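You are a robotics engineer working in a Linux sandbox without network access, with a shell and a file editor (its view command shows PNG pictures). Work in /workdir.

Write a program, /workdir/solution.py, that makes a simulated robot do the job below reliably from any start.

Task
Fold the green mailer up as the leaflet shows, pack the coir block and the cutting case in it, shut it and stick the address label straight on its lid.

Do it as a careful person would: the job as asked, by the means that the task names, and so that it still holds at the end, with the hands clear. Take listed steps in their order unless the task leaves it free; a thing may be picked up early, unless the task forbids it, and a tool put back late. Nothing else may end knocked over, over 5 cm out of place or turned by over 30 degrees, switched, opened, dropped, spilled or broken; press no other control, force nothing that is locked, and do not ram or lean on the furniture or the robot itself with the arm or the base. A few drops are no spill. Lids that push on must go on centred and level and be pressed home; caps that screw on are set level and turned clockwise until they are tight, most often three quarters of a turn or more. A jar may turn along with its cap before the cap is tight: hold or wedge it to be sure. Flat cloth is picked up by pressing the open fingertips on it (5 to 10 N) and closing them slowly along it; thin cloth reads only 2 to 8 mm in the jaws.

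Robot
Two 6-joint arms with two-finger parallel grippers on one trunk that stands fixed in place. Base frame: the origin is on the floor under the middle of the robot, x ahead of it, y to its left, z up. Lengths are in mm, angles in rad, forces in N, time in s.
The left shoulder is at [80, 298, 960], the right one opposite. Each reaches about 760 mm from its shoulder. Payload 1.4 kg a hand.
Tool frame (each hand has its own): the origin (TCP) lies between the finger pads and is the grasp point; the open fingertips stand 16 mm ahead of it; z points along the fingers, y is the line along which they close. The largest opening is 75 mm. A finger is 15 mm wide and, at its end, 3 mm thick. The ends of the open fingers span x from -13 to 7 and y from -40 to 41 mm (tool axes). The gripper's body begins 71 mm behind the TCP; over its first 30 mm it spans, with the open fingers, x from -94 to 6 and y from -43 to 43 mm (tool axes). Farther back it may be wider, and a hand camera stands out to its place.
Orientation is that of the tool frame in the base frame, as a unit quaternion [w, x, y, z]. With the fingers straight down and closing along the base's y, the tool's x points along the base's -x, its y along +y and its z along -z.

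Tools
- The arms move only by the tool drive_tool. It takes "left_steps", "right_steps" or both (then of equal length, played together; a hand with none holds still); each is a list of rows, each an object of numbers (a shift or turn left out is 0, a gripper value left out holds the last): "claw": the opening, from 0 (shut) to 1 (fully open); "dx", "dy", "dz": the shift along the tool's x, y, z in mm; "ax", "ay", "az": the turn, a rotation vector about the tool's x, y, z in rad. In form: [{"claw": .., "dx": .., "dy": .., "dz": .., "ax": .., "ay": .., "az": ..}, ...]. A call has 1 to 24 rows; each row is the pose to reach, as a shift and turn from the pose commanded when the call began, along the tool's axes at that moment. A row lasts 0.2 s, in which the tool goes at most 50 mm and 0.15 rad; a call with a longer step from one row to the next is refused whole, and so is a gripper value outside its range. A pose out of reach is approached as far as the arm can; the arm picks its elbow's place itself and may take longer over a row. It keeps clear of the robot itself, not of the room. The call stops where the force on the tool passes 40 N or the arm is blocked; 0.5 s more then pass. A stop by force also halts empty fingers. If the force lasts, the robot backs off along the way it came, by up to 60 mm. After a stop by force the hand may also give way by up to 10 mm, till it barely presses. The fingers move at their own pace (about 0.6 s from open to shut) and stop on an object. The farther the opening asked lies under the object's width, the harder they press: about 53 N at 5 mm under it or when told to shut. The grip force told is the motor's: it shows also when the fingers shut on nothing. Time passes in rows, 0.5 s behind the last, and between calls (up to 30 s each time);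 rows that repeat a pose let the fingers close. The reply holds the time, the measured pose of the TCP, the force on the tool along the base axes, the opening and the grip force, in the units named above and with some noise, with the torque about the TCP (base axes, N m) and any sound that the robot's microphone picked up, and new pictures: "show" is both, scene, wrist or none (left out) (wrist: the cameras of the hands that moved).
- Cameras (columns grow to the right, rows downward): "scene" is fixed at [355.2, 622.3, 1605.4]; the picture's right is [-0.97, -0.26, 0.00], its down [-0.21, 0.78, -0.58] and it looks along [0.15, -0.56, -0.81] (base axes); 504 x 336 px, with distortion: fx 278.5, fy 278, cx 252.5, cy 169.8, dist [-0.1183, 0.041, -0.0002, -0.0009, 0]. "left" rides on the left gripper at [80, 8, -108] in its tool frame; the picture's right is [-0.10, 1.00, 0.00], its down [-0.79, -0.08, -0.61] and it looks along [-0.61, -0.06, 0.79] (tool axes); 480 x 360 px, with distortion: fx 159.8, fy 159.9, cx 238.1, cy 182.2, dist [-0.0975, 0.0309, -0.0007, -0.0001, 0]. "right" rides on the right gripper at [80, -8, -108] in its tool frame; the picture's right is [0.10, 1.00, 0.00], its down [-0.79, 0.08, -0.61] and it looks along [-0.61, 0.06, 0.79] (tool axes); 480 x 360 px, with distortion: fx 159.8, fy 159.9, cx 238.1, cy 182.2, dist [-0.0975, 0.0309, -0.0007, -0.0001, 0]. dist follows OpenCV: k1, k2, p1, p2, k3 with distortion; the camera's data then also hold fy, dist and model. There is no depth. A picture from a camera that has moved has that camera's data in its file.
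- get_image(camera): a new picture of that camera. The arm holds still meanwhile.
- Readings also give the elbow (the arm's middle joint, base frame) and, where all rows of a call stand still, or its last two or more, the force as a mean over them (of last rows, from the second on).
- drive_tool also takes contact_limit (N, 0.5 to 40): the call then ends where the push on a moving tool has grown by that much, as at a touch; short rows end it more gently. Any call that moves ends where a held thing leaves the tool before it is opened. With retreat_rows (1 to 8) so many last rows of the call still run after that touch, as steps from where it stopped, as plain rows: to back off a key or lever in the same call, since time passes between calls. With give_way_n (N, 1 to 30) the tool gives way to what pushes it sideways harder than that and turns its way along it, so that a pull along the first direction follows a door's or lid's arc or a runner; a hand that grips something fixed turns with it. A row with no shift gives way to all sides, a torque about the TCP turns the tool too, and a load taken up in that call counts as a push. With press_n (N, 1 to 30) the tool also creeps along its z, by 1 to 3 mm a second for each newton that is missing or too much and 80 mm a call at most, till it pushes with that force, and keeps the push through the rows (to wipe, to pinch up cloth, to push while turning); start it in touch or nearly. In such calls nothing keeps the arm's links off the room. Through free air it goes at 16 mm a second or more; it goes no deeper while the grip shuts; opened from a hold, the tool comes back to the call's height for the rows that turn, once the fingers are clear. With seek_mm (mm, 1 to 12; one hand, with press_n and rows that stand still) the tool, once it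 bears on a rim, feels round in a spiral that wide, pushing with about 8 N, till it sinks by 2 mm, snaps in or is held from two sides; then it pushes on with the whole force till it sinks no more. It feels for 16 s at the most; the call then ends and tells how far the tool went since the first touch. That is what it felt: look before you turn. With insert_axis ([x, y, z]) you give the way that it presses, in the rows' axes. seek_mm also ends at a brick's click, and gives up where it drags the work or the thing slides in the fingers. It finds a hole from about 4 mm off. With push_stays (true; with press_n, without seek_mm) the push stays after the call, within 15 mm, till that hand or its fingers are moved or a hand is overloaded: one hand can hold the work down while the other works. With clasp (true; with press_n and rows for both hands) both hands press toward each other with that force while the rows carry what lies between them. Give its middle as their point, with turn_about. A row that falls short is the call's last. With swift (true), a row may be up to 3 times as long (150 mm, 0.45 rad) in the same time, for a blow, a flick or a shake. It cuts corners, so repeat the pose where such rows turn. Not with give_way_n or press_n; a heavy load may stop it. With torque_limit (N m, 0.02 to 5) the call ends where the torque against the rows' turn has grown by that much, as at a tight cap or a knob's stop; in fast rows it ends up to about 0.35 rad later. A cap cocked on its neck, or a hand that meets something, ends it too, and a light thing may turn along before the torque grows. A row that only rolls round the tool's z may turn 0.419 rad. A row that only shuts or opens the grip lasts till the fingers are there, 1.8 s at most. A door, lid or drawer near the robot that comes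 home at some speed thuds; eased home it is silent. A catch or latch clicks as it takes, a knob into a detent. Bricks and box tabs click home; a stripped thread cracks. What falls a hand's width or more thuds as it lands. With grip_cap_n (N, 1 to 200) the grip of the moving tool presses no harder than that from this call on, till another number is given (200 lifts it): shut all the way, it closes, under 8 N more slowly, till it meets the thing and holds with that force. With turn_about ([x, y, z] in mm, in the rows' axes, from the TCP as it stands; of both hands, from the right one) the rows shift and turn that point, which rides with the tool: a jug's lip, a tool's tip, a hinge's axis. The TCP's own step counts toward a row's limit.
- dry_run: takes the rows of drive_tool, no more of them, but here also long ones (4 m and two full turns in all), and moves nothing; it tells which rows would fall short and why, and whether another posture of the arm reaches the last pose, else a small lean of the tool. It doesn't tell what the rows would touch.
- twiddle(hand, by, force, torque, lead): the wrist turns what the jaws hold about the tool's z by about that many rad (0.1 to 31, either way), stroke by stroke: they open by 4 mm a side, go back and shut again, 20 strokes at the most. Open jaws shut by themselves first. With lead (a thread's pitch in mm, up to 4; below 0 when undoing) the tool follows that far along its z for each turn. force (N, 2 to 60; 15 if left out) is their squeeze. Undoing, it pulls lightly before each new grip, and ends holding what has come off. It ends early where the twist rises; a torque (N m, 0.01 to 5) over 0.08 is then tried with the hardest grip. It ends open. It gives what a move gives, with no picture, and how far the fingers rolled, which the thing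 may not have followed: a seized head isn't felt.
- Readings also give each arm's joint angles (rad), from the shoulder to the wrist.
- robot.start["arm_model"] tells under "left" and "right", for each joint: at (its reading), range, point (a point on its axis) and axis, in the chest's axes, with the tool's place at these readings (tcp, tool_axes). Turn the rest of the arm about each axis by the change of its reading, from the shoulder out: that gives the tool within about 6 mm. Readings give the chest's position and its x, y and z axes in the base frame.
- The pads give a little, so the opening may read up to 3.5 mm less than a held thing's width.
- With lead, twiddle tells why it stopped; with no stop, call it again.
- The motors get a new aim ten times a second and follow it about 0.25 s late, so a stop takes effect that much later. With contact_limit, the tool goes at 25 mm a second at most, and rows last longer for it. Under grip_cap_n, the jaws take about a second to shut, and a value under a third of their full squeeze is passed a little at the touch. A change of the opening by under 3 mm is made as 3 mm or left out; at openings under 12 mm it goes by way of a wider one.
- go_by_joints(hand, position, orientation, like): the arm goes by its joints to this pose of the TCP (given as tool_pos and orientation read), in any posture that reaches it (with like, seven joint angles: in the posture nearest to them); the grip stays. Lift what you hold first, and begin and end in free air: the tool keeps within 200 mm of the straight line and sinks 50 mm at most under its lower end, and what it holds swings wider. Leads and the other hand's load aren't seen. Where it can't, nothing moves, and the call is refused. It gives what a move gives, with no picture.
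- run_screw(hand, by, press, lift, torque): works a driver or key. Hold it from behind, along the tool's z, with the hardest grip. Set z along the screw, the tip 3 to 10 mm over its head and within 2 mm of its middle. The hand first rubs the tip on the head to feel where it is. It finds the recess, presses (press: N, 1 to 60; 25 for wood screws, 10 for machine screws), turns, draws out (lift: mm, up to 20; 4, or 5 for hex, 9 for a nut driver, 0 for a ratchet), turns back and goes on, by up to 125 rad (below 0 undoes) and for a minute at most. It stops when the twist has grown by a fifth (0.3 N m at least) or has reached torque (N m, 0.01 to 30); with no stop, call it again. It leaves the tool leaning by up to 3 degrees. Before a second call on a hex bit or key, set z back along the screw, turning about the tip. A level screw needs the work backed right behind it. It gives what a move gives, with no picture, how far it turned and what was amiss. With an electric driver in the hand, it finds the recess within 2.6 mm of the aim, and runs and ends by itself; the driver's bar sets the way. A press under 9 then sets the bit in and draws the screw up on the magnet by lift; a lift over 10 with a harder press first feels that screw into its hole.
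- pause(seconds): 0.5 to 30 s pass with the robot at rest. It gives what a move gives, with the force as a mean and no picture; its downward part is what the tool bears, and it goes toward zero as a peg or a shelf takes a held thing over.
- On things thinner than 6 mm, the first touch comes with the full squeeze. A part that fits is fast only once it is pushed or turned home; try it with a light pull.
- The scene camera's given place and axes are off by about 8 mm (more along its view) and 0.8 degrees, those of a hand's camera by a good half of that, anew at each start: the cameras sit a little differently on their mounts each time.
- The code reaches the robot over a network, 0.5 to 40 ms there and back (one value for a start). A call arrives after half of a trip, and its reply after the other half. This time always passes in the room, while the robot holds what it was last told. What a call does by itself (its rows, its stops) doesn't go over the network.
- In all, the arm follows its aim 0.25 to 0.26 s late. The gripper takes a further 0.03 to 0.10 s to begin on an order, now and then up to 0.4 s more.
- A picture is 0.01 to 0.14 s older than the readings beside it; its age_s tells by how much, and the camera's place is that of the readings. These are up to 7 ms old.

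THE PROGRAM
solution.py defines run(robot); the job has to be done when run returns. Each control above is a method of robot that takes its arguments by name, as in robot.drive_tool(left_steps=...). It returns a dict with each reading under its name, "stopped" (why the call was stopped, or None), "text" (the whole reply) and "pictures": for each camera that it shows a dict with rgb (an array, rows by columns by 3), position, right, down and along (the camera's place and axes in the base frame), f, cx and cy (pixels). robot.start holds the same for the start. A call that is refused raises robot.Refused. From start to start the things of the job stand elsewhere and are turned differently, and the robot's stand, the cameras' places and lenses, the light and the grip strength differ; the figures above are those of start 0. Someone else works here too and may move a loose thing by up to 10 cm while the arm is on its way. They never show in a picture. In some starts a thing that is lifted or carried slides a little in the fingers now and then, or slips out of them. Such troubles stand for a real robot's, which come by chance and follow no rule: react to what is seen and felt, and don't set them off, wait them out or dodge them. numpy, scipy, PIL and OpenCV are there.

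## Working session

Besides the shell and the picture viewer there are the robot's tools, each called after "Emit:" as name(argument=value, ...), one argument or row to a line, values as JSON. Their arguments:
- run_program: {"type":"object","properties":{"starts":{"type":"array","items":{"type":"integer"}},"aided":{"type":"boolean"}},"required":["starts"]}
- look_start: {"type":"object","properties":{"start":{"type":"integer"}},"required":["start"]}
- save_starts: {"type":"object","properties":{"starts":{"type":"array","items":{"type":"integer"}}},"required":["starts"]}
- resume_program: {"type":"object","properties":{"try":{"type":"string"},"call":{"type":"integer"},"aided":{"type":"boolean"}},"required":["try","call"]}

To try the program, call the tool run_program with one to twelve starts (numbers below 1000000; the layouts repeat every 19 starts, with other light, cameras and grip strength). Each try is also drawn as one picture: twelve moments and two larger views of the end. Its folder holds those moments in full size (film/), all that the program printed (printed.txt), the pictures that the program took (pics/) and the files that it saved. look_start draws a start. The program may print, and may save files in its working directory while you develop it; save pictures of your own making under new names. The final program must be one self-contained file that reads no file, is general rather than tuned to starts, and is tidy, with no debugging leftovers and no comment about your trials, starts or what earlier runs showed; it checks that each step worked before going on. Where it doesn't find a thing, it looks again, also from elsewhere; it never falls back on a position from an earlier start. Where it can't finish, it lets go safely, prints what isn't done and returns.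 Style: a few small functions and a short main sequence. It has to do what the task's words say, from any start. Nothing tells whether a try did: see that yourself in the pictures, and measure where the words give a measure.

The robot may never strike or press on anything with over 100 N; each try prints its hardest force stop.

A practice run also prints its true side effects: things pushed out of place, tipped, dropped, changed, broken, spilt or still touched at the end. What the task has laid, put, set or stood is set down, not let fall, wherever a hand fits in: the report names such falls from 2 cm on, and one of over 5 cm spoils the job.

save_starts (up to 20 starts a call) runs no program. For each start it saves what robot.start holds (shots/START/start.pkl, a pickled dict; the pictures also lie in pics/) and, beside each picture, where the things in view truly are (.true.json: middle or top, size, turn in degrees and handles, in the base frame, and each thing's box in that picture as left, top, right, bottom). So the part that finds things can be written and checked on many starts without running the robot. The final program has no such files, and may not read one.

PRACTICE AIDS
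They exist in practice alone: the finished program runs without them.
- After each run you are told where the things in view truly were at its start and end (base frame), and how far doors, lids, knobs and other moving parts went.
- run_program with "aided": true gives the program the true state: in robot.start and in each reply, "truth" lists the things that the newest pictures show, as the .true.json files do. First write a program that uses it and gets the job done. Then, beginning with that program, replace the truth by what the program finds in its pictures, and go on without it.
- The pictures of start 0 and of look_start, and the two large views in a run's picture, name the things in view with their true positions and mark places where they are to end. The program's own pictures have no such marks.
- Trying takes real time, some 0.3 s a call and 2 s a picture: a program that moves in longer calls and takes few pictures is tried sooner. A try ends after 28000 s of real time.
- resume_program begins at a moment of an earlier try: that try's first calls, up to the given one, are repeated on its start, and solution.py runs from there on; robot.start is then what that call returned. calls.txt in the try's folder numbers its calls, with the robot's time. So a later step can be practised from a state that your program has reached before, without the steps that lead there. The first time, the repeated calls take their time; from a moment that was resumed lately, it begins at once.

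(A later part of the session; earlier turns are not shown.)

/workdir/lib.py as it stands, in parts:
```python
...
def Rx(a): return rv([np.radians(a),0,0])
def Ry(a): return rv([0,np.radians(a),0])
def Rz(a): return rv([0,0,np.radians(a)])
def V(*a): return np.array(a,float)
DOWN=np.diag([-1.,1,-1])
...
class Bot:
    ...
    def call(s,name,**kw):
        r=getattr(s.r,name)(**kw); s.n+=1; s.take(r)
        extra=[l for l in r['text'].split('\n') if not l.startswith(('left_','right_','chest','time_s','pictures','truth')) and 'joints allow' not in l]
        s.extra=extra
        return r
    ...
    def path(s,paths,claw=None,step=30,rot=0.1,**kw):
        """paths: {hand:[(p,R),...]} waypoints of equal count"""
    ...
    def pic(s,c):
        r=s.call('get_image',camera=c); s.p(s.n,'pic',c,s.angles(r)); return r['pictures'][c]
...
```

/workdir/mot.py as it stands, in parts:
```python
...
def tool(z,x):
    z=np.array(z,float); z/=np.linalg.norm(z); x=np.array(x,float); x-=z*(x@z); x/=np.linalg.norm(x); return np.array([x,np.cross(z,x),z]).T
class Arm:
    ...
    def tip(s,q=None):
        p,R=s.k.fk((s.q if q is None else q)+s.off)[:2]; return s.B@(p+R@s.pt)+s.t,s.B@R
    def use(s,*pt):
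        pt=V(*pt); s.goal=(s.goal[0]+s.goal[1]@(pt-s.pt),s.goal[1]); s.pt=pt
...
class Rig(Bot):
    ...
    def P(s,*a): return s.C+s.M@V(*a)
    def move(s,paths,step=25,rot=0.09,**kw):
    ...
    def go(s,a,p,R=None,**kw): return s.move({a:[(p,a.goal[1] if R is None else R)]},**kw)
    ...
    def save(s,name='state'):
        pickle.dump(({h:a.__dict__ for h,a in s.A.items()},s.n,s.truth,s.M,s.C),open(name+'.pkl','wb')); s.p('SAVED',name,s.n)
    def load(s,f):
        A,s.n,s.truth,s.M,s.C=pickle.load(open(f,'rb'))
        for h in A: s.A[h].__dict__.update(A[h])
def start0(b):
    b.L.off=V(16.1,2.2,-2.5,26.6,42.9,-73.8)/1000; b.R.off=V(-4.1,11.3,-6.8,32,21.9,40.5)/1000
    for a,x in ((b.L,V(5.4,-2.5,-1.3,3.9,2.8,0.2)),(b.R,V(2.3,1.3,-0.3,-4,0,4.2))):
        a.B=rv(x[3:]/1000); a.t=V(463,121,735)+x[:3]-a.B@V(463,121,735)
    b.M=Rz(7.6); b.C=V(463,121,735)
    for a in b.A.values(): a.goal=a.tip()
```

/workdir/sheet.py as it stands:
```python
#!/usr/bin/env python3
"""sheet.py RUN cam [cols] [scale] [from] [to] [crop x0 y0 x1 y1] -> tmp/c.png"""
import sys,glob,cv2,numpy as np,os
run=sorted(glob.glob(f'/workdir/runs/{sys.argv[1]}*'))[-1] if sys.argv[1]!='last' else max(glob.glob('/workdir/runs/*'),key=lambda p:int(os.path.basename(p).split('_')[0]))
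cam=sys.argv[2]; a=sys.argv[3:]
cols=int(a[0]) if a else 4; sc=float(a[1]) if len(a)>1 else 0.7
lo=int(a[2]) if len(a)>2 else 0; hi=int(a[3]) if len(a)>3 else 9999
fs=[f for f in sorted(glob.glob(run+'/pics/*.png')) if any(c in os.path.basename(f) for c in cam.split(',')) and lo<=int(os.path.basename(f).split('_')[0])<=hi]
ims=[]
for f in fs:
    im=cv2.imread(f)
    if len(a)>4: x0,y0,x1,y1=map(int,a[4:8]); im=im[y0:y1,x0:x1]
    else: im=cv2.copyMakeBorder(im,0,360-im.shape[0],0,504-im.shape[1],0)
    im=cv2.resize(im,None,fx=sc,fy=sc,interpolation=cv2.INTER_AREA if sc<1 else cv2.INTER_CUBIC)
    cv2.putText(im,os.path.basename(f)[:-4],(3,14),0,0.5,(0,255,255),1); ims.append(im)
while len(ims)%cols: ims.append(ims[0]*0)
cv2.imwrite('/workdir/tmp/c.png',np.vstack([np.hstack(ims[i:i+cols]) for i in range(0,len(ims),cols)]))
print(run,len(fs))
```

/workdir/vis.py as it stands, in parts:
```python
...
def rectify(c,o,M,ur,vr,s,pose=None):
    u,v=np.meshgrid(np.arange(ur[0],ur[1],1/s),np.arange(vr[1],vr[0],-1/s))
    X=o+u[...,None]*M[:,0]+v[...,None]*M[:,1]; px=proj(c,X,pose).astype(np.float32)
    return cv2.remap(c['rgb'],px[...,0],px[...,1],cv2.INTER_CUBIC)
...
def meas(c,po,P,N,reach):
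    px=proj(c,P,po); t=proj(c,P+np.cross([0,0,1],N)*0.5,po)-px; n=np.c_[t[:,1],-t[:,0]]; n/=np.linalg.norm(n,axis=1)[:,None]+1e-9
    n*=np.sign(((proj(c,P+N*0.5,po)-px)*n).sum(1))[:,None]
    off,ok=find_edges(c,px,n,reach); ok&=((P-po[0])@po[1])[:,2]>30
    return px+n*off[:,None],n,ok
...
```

View /workdir/runs/013_start0/film.png

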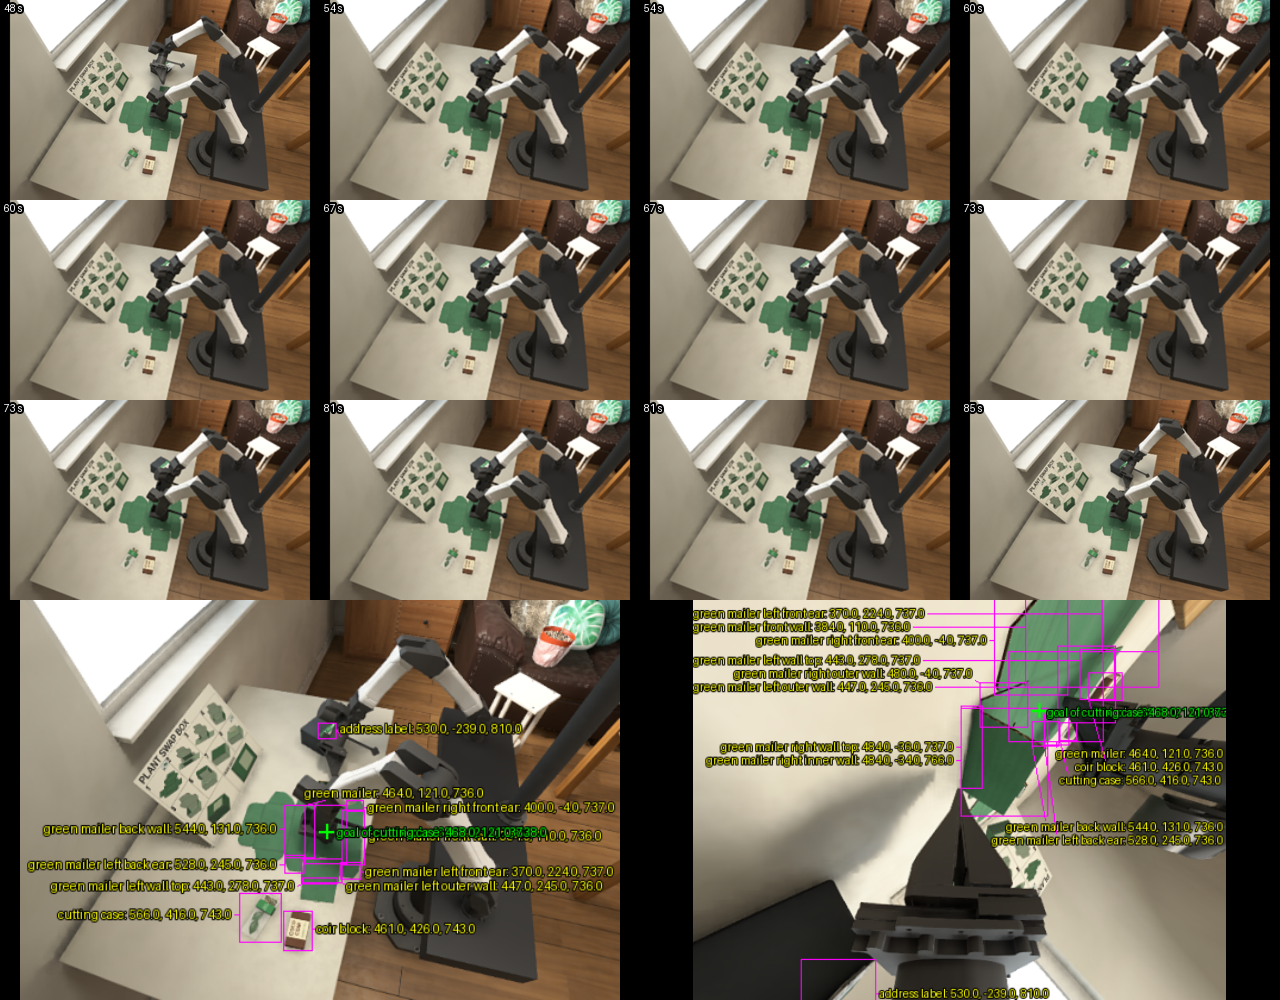

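```bash
cd /workdir; cat > solution.py <<'E'
import sys
sys.path.insert(0,'/workdir')
from mot import *
def run(robot):
    b=Rig(robot); b.load('/workdir/runs/012_start0/state.pkl' if 0 else '/workdir/runs/011_start0/state.pkl'); L,R,P,M=b.L,b.R,b.P,b.M
    arc=lambda a,r,u=0: P(u,-161.7-r*np.cos(np.radians(a)),2+r*np.sin(np.radians(a)))
    T=lambda t: M@Rx(t)@Ry(-20)@DOWN
    R.use(0,0,16)
    b.go(R,P(0,-215,90),T(40),claw=0)
    b.move({R:[P(0,-225,25),arc(28,45)]})
    def fold(a,hold=0):
        angs=list(range(50,a,15))+[a]
        b.move({R:[(arc(x,42),T(min(45,max(10,150-x)))) for x in angs]},step=12,show='wrist')
        if hold: b.call('pause',seconds=hold); b.pic('right')
        b.move({R:[(arc(x,45),T(min(45,max(10,150-x)))) for x in angs[::-1][1:]+[35]]},step=12,show='wrist')
    fold(135); fold(135,5); fold(135,25); b.call('pause',seconds=20); b.pic('right')
    fold(190); fold(190,10); fold(190,28)
    b.move({R:[(arc(40,85),T(20)),(arc(90,85),T(0)),(arc(140,75),T(0)),(arc(130,42),T(0))]},step=15,show='wrist')
    for a in (70,45,20,0):
        angs=list(range(110,a,-15))+[a]
        b.move({R:[arc(x,42) for x in angs]},step=12,show='wrist')
        b.move({R:[arc(x,42) for x in angs[::-1][1:]+[130]]},step=12,show='wrist')
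    b.save()
E
cat runs/011_start0/calls.txt | tail -3
```

```text
32 45.2 s drive_tool
33 47.7 s pause
34 47.7 s get_image
```

Emit:
resume_program(
  try="011_start0",
  call=34,
  aided=true,
)

```text
start 0: the program ran to its end; ended at 199 s after 33 calls; force stops 0; side effects: swap box is still touched; picture: runs/014_start0/film.png
truly, at the start (base frame, mm): green mailer middle [463.0, 121.0, 736.0], turned -82.0 degrees; coir block middle [461.0, 426.0, 743.0], turned -86.0 degrees; green mailer inside top [467.0, 121.0, 738.0], turned -82.0 degrees; cutting case middle [566.0, 416.0, 743.0], turned 76.0 degrees; address label middle [530.0, -239.0, 810.0], turned -115.0 degrees; green mailer right front ear middle [399.0, -3.0, 736.0], turned to -0.0 degrees (shut 90.0, open 0.0); green mailer front wall middle [383.0, 110.0, 736.0], turned to 0.0 degrees (shut 90.0, open 0.0); green mailer right outer wall middle [480.0, -3.0, 736.0], turned to -0.0 degrees (shut 90.0, open 0.0); green mailer left front ear middle [369.0, 224.0, 736.0], turned to -0.0 degrees (shut 90.0, open 0.0); green mailer right wall top middle [484.0, -36.0, 736.0], turned to -0.0 degrees (shut 90.0, open 0.0); green mailer right inner wall middle [488.0, -68.0, 736.0], turned to -0.0 degrees (shut 90.0, open 0.0); green mailer left wall top middle [442.0, 278.0, 736.0], turned to -0.0 degrees (shut 90.0, open 0.0); green mailer left inner wall middle [438.0, 310.0, 736.0], turned to -0.0 degrees (shut 90.0, open 0.0); green mailer left outer wall middle [446.0, 245.0, 736.0], turned to -0.0 degrees (shut 90.0, open 0.0); green mailer right back ear middle [557.0, 18.0, 736.0], turned to 0.0 degrees (shut 90.0, open 0.0); green mailer left back ear middle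 [527.0, 245.0, 736.0], turned to 0.0 degrees (shut 90.0, open 0.0)
truly, at the end (base frame, mm): green mailer middle [465.0, 121.0, 736.0], turned -83.0 degrees; coir block middle [461.0, 426.0, 743.0], turned -86.0 degrees; green mailer inside top [469.0, 121.0, 738.0], turned -83.0 degrees; cutting case middle [566.0, 416.0, 743.0], turned 76.0 degrees; address label middle [530.0, -239.0, 810.0], turned -115.0 degrees; green mailer right outer wall middle [481.0, -4.0, 736.0], turned to -0.0 degrees (shut 90.0, open 0.0); green mailer right wall top middle [485.0, -36.0, 737.0], turned to 8.6 degrees (shut 90.0, open 0.0); green mailer right inner wall middle [489.0, -64.0, 753.0], turned to 23.9 degrees (shut 90.0, open 0.0); green mailer left outer wall middle [449.0, 245.0, 736.0], turned to 0.0 degrees (shut 90.0, open 0.0); green mailer front wall middle [385.0, 110.0, 736.0], turned to 0.0 degrees (shut 90.0, open 0.0); green mailer right front ear middle [401.0, -4.0, 737.0], turned to 0.0 degrees (shut 90.0, open 0.0); green mailer back wall middle [545.0, 131.0, 736.0], turned to 0.0 degrees (shut 90.0, open 0.0); green mailer right back ear middle [558.0, 17.0, 737.0], turned to 0.0 degrees (shut 90.0, open 0.0); green mailer left front ear middle [371.0, 224.0, 737.0], turned to 0.0 degrees (shut 90.0, open 0.0); green mailer left back ear middle [529.0, 245.0, 736.0], turned to 0.0 degrees (shut 90.0, open 0.0); green mailer left wall top middle [445.0, 278.0, 737.0], turned to -0.0 degrees (shut 90.0, open 0.0)
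truly, parts that move: green mailer right front ear turns from 90 (shut) to 0 (open) degrees: -0 at the start, -0 to -0 on the way, 0 at the end; green mailer front wall turns from 90 (shut) to 0 (open) degrees: 0 at the start, 0 to 0 on the way, 0 at the end; green mailer right outer wall turns from 90 (shut) to 0 (open) degrees: -0 at the start, -0 to 3.6 on the way, -0 at the end; green mailer left front ear turns from 90 (shut) to 0 (open) degrees: -0 at the start, -0 to -0 on the way, 0 at the end; green mailer right wall top turns from 90 (shut) to 0 (open) degrees: -0 at the start, -0 to 26 on the way, 8.6 at the end; green mailer right inner wall turns from 90 (shut) to 0 (open) degrees: -0 at the start, -4.1 to 154.1 on the way, 23.9 at the end; green mailer left wall top turns from 90 (shut) to 0 (open) degrees: -0 at the start, -0 to -0 on the way, -0 at the end; green mailer left inner wall turns from 90 (shut) to 0 (open) degrees: -0 at the start, -0 to -0 on the way, -0 at the end
```

```bash
cd /workdir; cat runs/014*/log.txt | cut -c1-230
```

```text
35  r goal [   0. -215.   90.] d [-1.8 -1.7 -2.1] dq [-3  1  6  1  0 -5] F [ 5.5 -0.4 -1.5] w 0.0 
36  r goal [  -0.  -201.4   23.1] d [-1.7 -0.6  0.5] dq [-1 -7 13 -9  0  4] F [3.7 0.2 0.1] w 0.0 
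37  r goal [  -0.  -132.    31.7] d [  0.8 -14.1  -1.8] dq [-13  -2   1  21  35 -14] F [-8.8 -5.9  1.7] w 0.0 {'Rinner wall': 101.6, 'Rwall top': 21.4, 'Router wall': 3.6}
38  r goal [  -0.  -198.6   27.8] d [-3.1 -1.2 -2.3] dq [-2  1  5  6 -2 -5] F [-2.7  1.4  2. ] w 0.0 {'Rinner wall': 51.0, 'Rwall top': 9.3, 'Router wall': 0.9}
39  r goal [  -0.  -132.    31.7] d [  1.1 -11.   -1.5] dq [-10   2  -8  25  27  -8] F [-0.1 -3.1  0.3] w 0.0 {'Rinner wall': 109.4, 'Rwall top': 18.8, 'Router wall': 2.6}
41 pic right {'Rinner wall': 109.9, 'Rwall top': 18.8, 'Router wall': 2.6}
42  r goal [  -0.  -198.6   27.8] d [-2.9 -0.3 -4.1] dq [  0   4  11 -11   1  -3] F [2.8 0.1 0.3] w 0.0 {'Rinner wall': 63.6, 'Rwall top': 9.3, 'Router wall': 1.0}
43  r goal [  -0.  -132.    31.7] d [-1.  -8.6 -1.2] dq [-8 -6 10  9 18 -9] F [-8.7 -6.3  2. ] w 0.0 {'Rinner wall': 114.4, 'Rwall top': 16.6, 'Router wall': 0.9}
45 pic right {'Rinner wall': 115.8, 'Rwall top': 16.6, 'Router wall': 1.3}
46  r goal [  -0.  -198.6   27.8] d [-1.6 -0.1 -2. ] dq [ 0  3  4 -2 -2 -4] F [ 3.3 -0.2 -0.4] w 0.0 {'Rinner wall': 68.6, 'Rwall top': 9.3, 'Router wall': 1.0}
48 pic right {'Rinner wall': 68.6, 'Rwall top': 9.3, 'Router wall': 1.0}
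49  r goal [  -0.  -120.3   -5.3] d [-0.9 -6.5 11.3] dq [ -5 -31   6  34  17  -1] F [-5.7 -3.4  8.4] w 0.0 {'Rinner wall': 154.1, 'Rwall top': 25.8}
50  r goal [  -0.  -198.6   27.8] d [-0.3 -0.7 -1.3] dq [  0  -2  10 -14   6   0] F [-1.2 -0.6  2. ] w 0.0 {'Rinner wall': 81.7, 'Rwall top': 10.3}
51  r goal [  -0.  -120.3   -5.3] d [ 0.7 -3.  11.5] dq [ -3 -25  -5  33   9   0] F [-3.6 -2.8  8.6] w 0.0 {'Rinner wall': 154.1, 'Rwall top': 25.9}
53 pic right {'Rinner wall': 154.1, 'Rwall top': 25.9}
54  r goal [  -0.  -198.6   27.8] d [-2.2 -0.4 -2.8] dq [-1  3  9 -9 -1  0] F [0.3 0.9 2.3] w 0.0 {'Rinner wall': 92.4, 'Rwall top': 12.5}
55  r goal [  -0.  -120.3   -5.3] d [ 0.  -2.3 11.7] dq [ -1 -28   1  28   8   0] F [-0.2 -1.3  6.8] w 0.0 {'Rinner wall': 154.0, 'Rwall top': 26.0}
57 pic right {'Rinner wall': 154.0, 'Rwall top': 26.0}
58  r goal [  -0.  -198.6   27.8] d [-0.6 -1.  -1.8] dq [-2  2  6 -8  0  0] F [-0.5  0.2  1. ] w 0.0 {'Rinner wall': 92.5, 'Rwall top': 12.6}
59  r goal [   0.  -134.7   34.2] d [-2.3  0.9 -2.9] dq [ 3  4  5 -3 -1  2] F [ 8.2  4.8 -2. ] w 0.0 {'Rinner wall': 92.5, 'Rwall top': 12.6}
60  r goal [  -0.  -176.1   41.5] d [-2.1  4.6 -2.6] dq [  5  10  -8   6 -13   6] F [-0.3 -0.4 -1.3] w 0.0 {'Rinner wall': 62.9, 'Rwall top': 8.5}
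61  r goal [   0.  -134.7   34.2] d [-1.  -0.8 -0.9] dq [-2 -1  6 -2 -2  3] F [-5.9 -3.3  0.3] w 0.0 {'Rinner wall': 74.3, 'Rwall top': 8.8}
62  r goal [  -0.  -191.4   31.7] d [ 0.1  4.2 -1.5] dq [  3   3   3 -12 -13   2] F [ 4.   3.3 -0.2] w 0.0 {'Rinner wall': 39.6, 'Rwall top': 4.6}
63  r goal [   0.  -134.7   34.2] d [-1.6 -2.1 -0. ] dq [-2 -4  6  4 -1 -2] F [-4.4 -2.5 -0.2] w 0.0 {'Rinner wall': 68.4, 'Rwall top': 8.8}
64  r goal [  -0.  -201.2   16.4] d [0.1 7.2 4.2] dq [  8  -7  -4   2 -15   7] F [1.1 2.  2.4] w 0.0 {'Rinner wall': 22.3, 'Rwall top': 4.1}
65  r goal [   0.  -134.7   34.2] d [-1.1  0.5 -0.1] dq [ 3 -2  4  0  4  5] F [-6.9 -5.   0.3] w 0.0 {'Rinner wall': 51.2, 'Rwall top': 8.8}
66  r goal [   0.  -203.7    2. ] d [0.1 4.  1.8] dq [  3  -3  -2   0 -12   4] F [-0.5  1.2  3.3] w 0.0 {'Rinner wall': -4.1, 'Rwall top': 3.7}
67  r goal [   0.  -134.7   34.2] d [-1.2 -0.9  0.7] dq [ 0 -3  1  6  1  2] F [-6.  -2.8  0.1] w 0.0 {'Rwall top': 8.6, 'Rinner wall': 23.9}
SAVED state 67
```

```bash
cd /workdir
for r in runs/*; do echo $r $(ls $r/pics 2>/dev/null | grep -c png); done; cat runs/004*/solution.py | head -40
```

```text
runs/002_start12 3
runs/003_start0 19
runs/004_start0 16
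runs/005_start0 23
runs/006_start0 47
runs/007_start0 8
runs/008_start0 12
runs/009_start0 11
runs/010_start0 12
runs/011_start0 7
runs/012_start0 9
runs/013_start0 11
runs/014_start0 27
import sys
sys.path.insert(0,'/workdir')
from lib import *
def run(robot):
    b=Bot(robot)
    # look at the right hand's fingers with the left hand's camera
    b.path({'left':[(V(400,250,900),Rz(-90)@DOWN)],'right':[(V(380,-60,860),DOWN)]})
    b.go('left',V(330,110,880),Rz(-90)@Ry(-30)@DOWN,show='both')
    b.go('right',V(380,-30,860),DOWN,claw=0); b.pic('left')
    b.go('right',V(380,-30,860),Rz(-45)@DOWN,claw=0); b.pic('left')
    b.go('right',V(380,-30,860),Rz(-90)@DOWN,claw=0); b.pic('left')
    b.go('right',V(380,-30,860),Rz(-90)@DOWN,claw=1); b.pic('left')
    b.go('right',V(380,-30,860),Rz(90)@DOWN,claw=1); b.pic('left')
    b.go('right',V(380,-200,950),DOWN)
    # leaflet label position
    b.go('left',V(450,200,950),DOWN)
    b.go('left',V(700,60,870),Ry(-45)@DOWN,show='wrist')
    b.go('left',V(720,60,850),Ry(-30)@DOWN,show='wrist')
    b.go('left',V(450,200,950),DOWN)
    b.go('left',V(480,130,900),Ry(15)@DOWN,show='wrist',claw=0)
    b.go('left',V(400,300,1000),DOWN)
    b.go('right',V(500,-220,900),DOWN,show='both')
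    b.go('right',V(480,-220,850),DOWN,show='wrist')
```

```bash
cd /workdir; ./sheet.py 004 left 3 1.0 0 13
```

```text
/workdir/runs/004_start0 6
```

View /workdir/tmp/c.png

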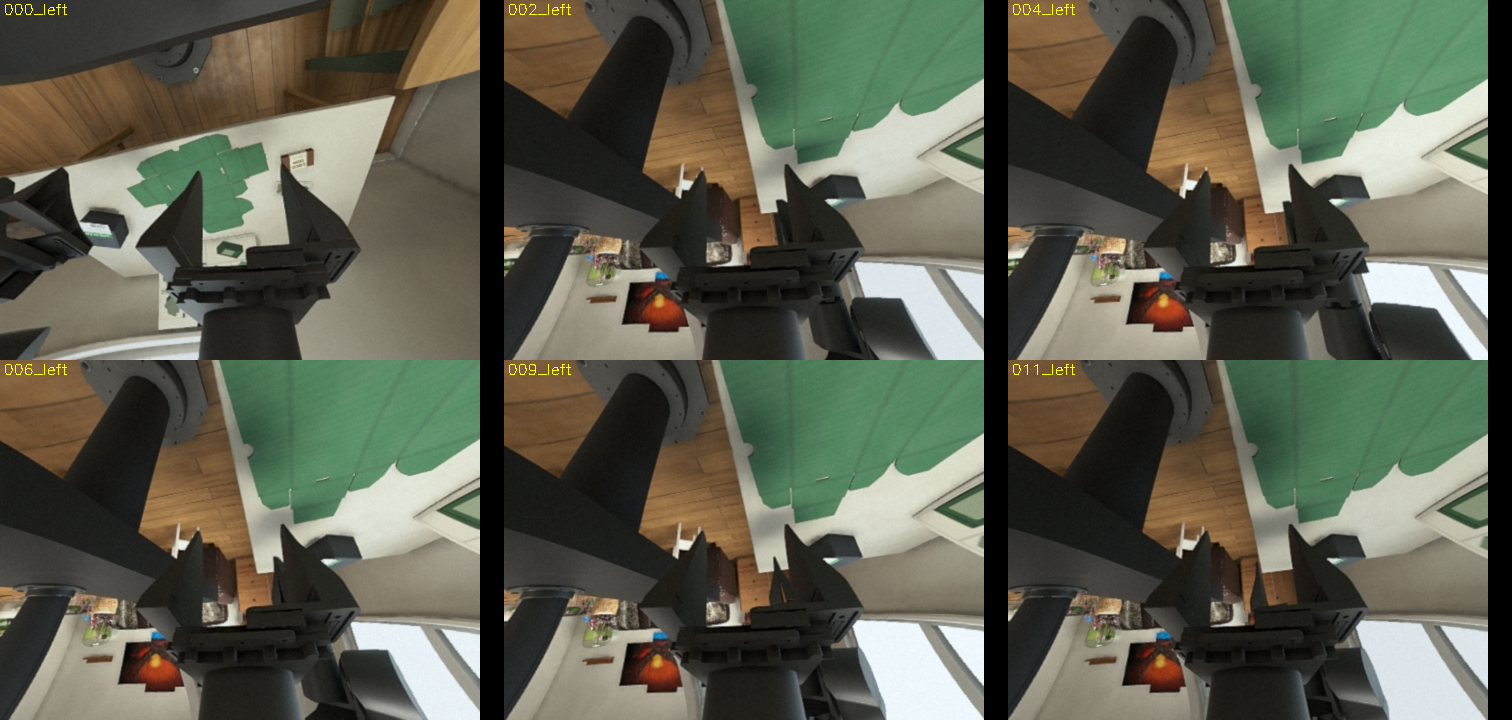

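```bash
cd /workdir; head -22 runs/005*/solution.py; ls runs/005*/pics | grep png | tr '\n' ' '; ./sheet.py 005 left 3 1.0 1 16
```

```text
import sys
sys.path.insert(0,'/workdir')
from lib import *
def run(robot):
    b=Bot(robot)
    M=Rz(7.6); C=V(463,121,735)
    P=lambda u,v,z: C+M@V(u,v,z)
    b.path({'left':[(V(400,300,950),DOWN)],'right':[(V(400,-200,900),DOWN)]},claw=0)
    # survey pictures
    for u,v in ((60,120),(190,80),(190,-60),(60,-100),(60,0)):
        b.go('left',P(u,v,110),M@Ry(-10)@DOWN,show='wrist')
    b.go('left',P(0,40,60),M@DOWN)
    b.go('left',P(0,40,10),contact_limit=5)
    r=b.go('left',b.cmd['left'][0],press_n=10,push_stays=True)
    R=M@Rx(25)@DOWN   # fingers point down and toward +v
    tip=lambda p,R: p-R[:,2]*16
    b.go('right',tip(P(0,-240,40),R),R,show='wrist')
    b.settle('right',tip(P(0,-240,20),R),R)
    b.go('right',tip(P(0,-240,-10),R),R,contact_limit=4,show='wrist')
    for i in range(8):
        b.by('right',M@V(0,4,0),show='wrist')
    for i in range(4):
000_left.png 000_right.png 000_scene.png 002_left.png 003_left.png 005_left.png 006_left.png 007_left.png 012_right.png 018_right.png 019_right.png 020_right.png 021_right.png 022_right.png 023_right.png 024_right.png 026_right.png 027_right.png 028_right.png 029_right.png 030_right.png 031_right.png 032_scene.png /workdir/runs/005_start0 5
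```

View /workdir/tmp/c.png

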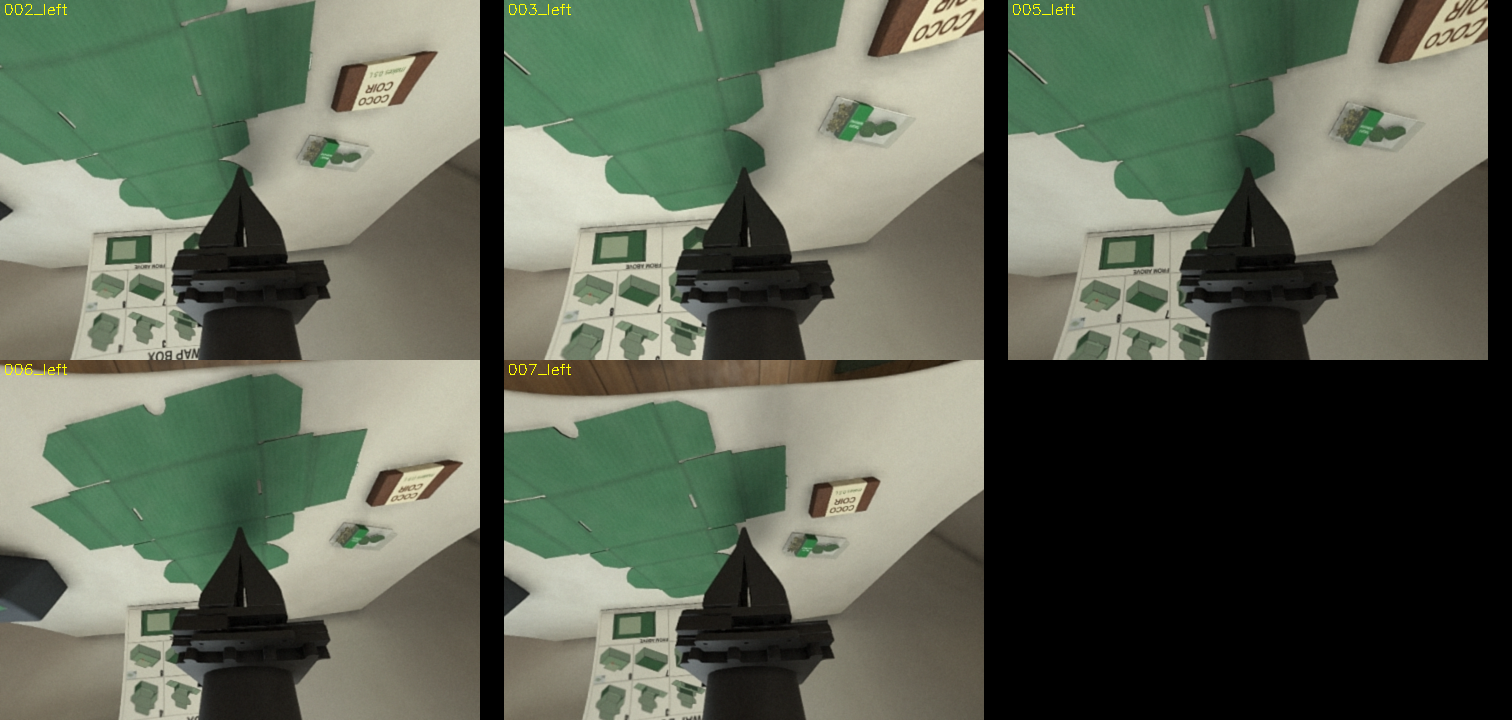

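```bash
cd /workdir; cat > solution.py <<'E'
import sys
sys.path.insert(0,'/workdir')
from mot import *
def run(robot):
    b=Rig(robot); start0(b); L,R=b.L,b.R; D=[]
    b.move({L:[(V(400,250,950),DOWN)],R:[(V(330,-100,900),DOWN)]})
    b.move({L:[(V(420,60,930),tool((0.3,-1,-0.15),(-1,0,0)))],R:[(V(380,-30,840),Rz(16.7)@DOWN)]})
    for yaw,c in ((16.7,0),(-73.3,0),(-73.3,1),(106.7,1)):
        b.go(R,V(380,-30,840),Rz(yaw)@DOWN,claw=c); b.call('pause',seconds=1)
        p=b.pic('left'); D.append((p,L.tip(),R.tip(),b.meas('left')))
    b.go(R,V(330,-200,950),DOWN)
    b.go(L,V(450,200,950),DOWN)
    b.go(L,V(640,100,830),Ry(-50)@DOWN,show='wrist')
    b.go(L,V(720,60,860),Ry(-60)@DOWN,show='wrist')
    pickle.dump(D,open('data.pkl','wb'))
E
```

```text
(no output)
```

Emit:
run_program(
  starts=[0],
)

```text
start 0: the program crashed; ended at 17 s after 11 calls; force stops 0; side effects: none; picture: runs/015_start0/film.png
truly, at the start (base frame, mm): green mailer middle [463.0, 121.0, 736.0], turned -82.0 degrees; coir block middle [461.0, 426.0, 743.0], turned -86.0 degrees; green mailer inside top [467.0, 121.0, 738.0], turned -82.0 degrees; cutting case middle [566.0, 416.0, 743.0], turned 76.0 degrees; address label middle [530.0, -239.0, 810.0], turned -115.0 degrees; green mailer right front ear middle [399.0, -3.0, 736.0], turned to -0.0 degrees (shut 90.0, open 0.0); green mailer front wall middle [383.0, 110.0, 736.0], turned to 0.0 degrees (shut 90.0, open 0.0); green mailer right outer wall middle [480.0, -3.0, 736.0], turned to -0.0 degrees (shut 90.0, open 0.0); green mailer left front ear middle [369.0, 224.0, 736.0], turned to -0.0 degrees (shut 90.0, open 0.0); green mailer right wall top middle [484.0, -36.0, 736.0], turned to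 -0.0 degrees (shut 90.0, open 0.0); green mailer right inner wall middle [488.0, -68.0, 736.0], turned to -0.0 degrees (shut 90.0, open 0.0); green mailer left wall top middle [442.0, 278.0, 736.0], turned to -0.0 degrees (shut 90.0, open 0.0); green mailer left inner wall middle [438.0, 310.0, 736.0], turned to -0.0 degrees (shut 90.0, open 0.0); green mailer left outer wall middle [446.0, 245.0, 736.0], turned to -0.0 degrees (shut 90.0, open 0.0); green mailer right back ear middle [557.0, 18.0, 736.0], turned to 0.0 degrees (shut 90.0, open 0.0); green mailer left back ear middle [527.0, 245.0, 736.0], turned to 0.0 degrees (shut 90.0, open 0.0)
truly, at the end (base frame, mm): green mailer middle [463.0, 121.0, 736.0], turned -82.0 degrees; coir block middle [461.0, 426.0, 743.0], turned -86.0 degrees; green mailer inside top [467.0, 121.0, 738.0], turned -82.0 degrees; cutting case middle [566.0, 416.0, 743.0], turned 76.0 degrees; address label middle [530.0, -239.0, 810.0], turned -115.0 degrees; green mailer right front ear middle [399.0, -3.0, 736.0], turned to -0.0 degrees (shut 90.0, open 0.0); green mailer right outer wall middle [480.0, -3.0, 736.0], turned to -0.0 degrees (shut 90.0, open 0.0); green mailer right wall top middle [484.0, -36.0, 736.0], turned to -0.0 degrees (shut 90.0, open 0.0); green mailer right inner wall middle [488.0, -68.0, 736.0], turned to -0.0 degrees (shut 90.0, open 0.0); green mailer front wall middle [383.0, 110.0, 736.0], turned to 0.0 degrees (shut 90.0, open 0.0); green mailer right back ear middle [557.0, 18.0, 736.0], turned to 0.0 degrees (shut 90.0, open 0.0); green mailer back wall middle [544.0, 132.0, 736.0], turned to -0.0 degrees (shut 90.0, open 0.0); green mailer left front ear middle [369.0, 224.0, 736.0],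 turned to -0.0 degrees (shut 90.0, open 0.0); green mailer left outer wall middle [446.0, 245.0, 736.0], turned to -0.0 degrees (shut 90.0, open 0.0); green mailer left back ear middle [527.0, 245.0, 736.0], turned to 0.0 degrees (shut 90.0, open 0.0); green mailer left wall top middle [442.0, 278.0, 736.0], turned to -0.0 degrees (shut 90.0, open 0.0)
truly, parts that move: green mailer right front ear turns from 90 (shut) to 0 (open) degrees: -0 at the start, -0 to -0 on the way, -0 at the end; green mailer front wall turns from 90 (shut) to 0 (open) degrees: 0 at the start, 0 to 0 on the way, 0 at the end; green mailer right outer wall turns from 90 (shut) to 0 (open) degrees: -0 at the start, -0 to -0 on the way, -0 at the end; green mailer left front ear turns from 90 (shut) to 0 (open) degrees: -0 at the start, -0 to -0 on the way, -0 at the end; green mailer right wall top turns from 90 (shut) to 0 (open) degrees: -0 at the start, -0 to -0 on the way, -0 at the end; green mailer right inner wall turns from 90 (shut) to 0 (open) degrees: -0 at the start, -0 to -0 on the way, -0 at the end; green mailer left wall top turns from 90 (shut) to 0 (open) degrees: -0 at the start, -0 to -0 on the way, -0 at the end; green mailer left inner wall turns from 90 (shut) to 0 (open) degrees: -0 at the start, -0 to -0 on the way, -0 at the end
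Traceback (most recent call last):
  File "solution.py", line 9, in run
    b.go(R,V(380,-30,840),Rz(yaw)@DOWN,claw=c); b.call('pause',seconds=1)
    ~~~~^^^^^^^^^^^^^^^^^^^^^^^^^^^^^^^^^^^^^^
  File "/workdir/mot.py", line 65, in go
    def go(s,a,p,R=None,**kw): return s.move({a:[(p,a.goal[1] if R is None else R)]},**kw)
                                      ~~~~~~^^^^^^^^^^^^^^^^^^^^^^^^^^^^^^^^^^^^^^^^^^^^^^
  File "/workdir/mot.py", line 62, in move
    for k in range(n): qs[a].append(a.solve(p0+(p-p0)*(k+1)/n,R0@rv(w*(k+1)/n),qs[a][-1] if qs[a] else None))
                                    ~~~~~~~^^^^^^^^^^^^^^^^^^^^^^^^^^^^^^^^^^^^^^^^^^^^^^^^^^^^^^^^^^^^^^^^^
  File "/workdir/mot.py", line 19, in solve
    if e>1: raise RuntimeError(f'{s.h} cannot reach {p} {q*57.3} {e}')
            ^^^^^^^^^^^^^^^^^^^^^^^^^^^^^^^^^^^^^^^^^^^^^^^^^^^^^^^^^^
RuntimeError: right cannot reach [380. -30. 840.] [ 34.9  31.1  93.6  55.2  89.8 118. ] 2.4311249237138384
```

```bash
cd /workdir; cat runs/015*/log.txt | cut -c1-230; ./sheet.py 015 left 3 1.0 1 99
```

```text
1  l goal [-45.4 136.2 215. ] d [ 2.  -0.6 -1.9] dq [ 0  7 -3 -6  1  0] F [-6.5  1.  -1.4] w 74.9 
1  r goal [-161.1 -201.5  165. ] d [-1.1  0.2 -0.6] dq [ 2 -5  9 -6  1  3] F [5.6 2.7 1.1] w 74.9 
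2  l goal [-50.7 -54.8 195. ] d [ 1.1  1.1 -0.9] dq [-3  0  1  6  4 -1] F [0.3 0.9 2.5] w 74.9 
2  r goal [-102.2 -138.7  105. ] d [-2.2 -0.3 -0.4] dq [ 0 -1  5  3 -5  2] F [-8.5 -6.  -2.7] w 74.9 
3  r goal [-102.2 -138.7  105. ] d [-2.6  0.4 -0.4] dq [ 1 -2  6  1 -7 -4] F [-4.1 -2.  -1.1] w 0.0 
5 pic left {}
6  r goal [-102.2 -138.7  105. ] d [-1.1  1.5 -1.2] dq [ 2  0  7 -7 -6  4] F [6.2 1.8 0.8] w 0.0 
8 pic left {}
9  r goal [-102.2 -138.7  105. ] d [-0.8  1.8 -1.1] dq [ 1  0  6 -8 -9  3] F [ 1.4 -0.2 -0.7] w 74.9 
11 pic left {}
/workdir/runs/015_start0 3
```

View /workdir/tmp/c.png

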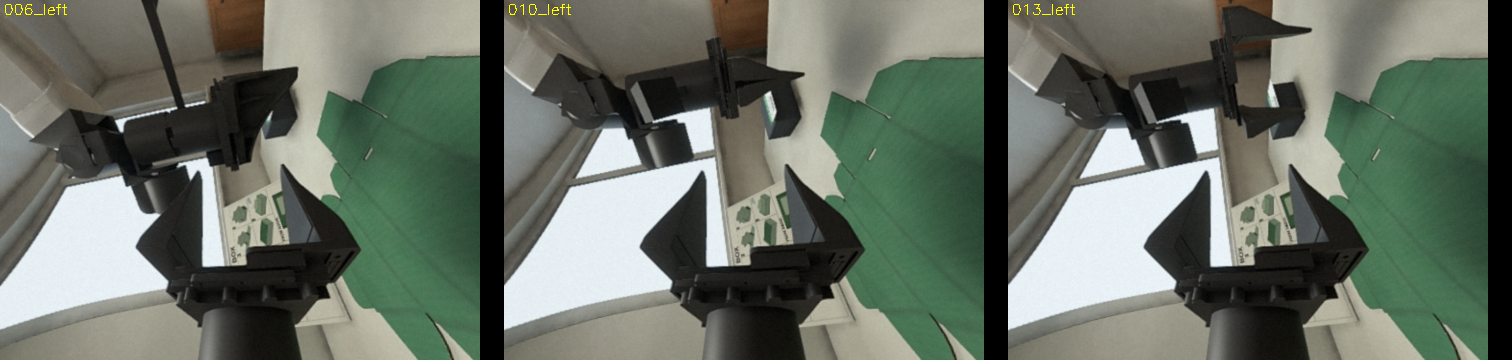

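```bash
cd /workdir; cat > tmp/t3.py <<'E'
import sys; sys.path.insert(0,'/workdir')
from mot import *; from vis import *
RL=tool((0.3,-1,-0.15),(-1,0,0)); tcp=V(421,61,929)-RL[:,2]*16
Rc=np.array([[-0.10,1,0],[-0.79,-0.08,-0.61],[-0.61,-0.06,0.79]]).T; Rc=Rot.from_matrix(Rc).as_matrix()
pose=(tcp+RL@V(80,8,-108),RL@Rc)
ims=[]
for f,yaw,ax in (('006',16.7,0),('010',-73.3,1),('013',-73.3,1)):
    c=load(f'runs/015_start0/pics/{f}_left'); R=Rz(yaw)@DOWN; o=V(378,-29,839.5)
    M=np.array([R[:,ax],-R[:,2],R[:,1]]).T
    im=rectify(c,o,M,(-110,110),(-20,230),2.4,pose).copy()
    for x in range(-100,101,20):
        cv2.line(im,(int((x+110)*2.4),0),(int((x+110)*2.4),600),(255,0,0) if x else (255,255,0),1) if x%100==0 else [cv2.circle(im,(int((x+110)*2.4),int((230-z)*2.4)),1,(255,0,0),-1) for z in range(0,221,20)]
    ims.append((255*(im/255.)**0.6).astype(np.uint8))
cv2.imwrite('tmp/c.png',np.hstack(ims)[:,:,::-1])
E
python3 tmp/t3.py
```

```text
(no output)
```

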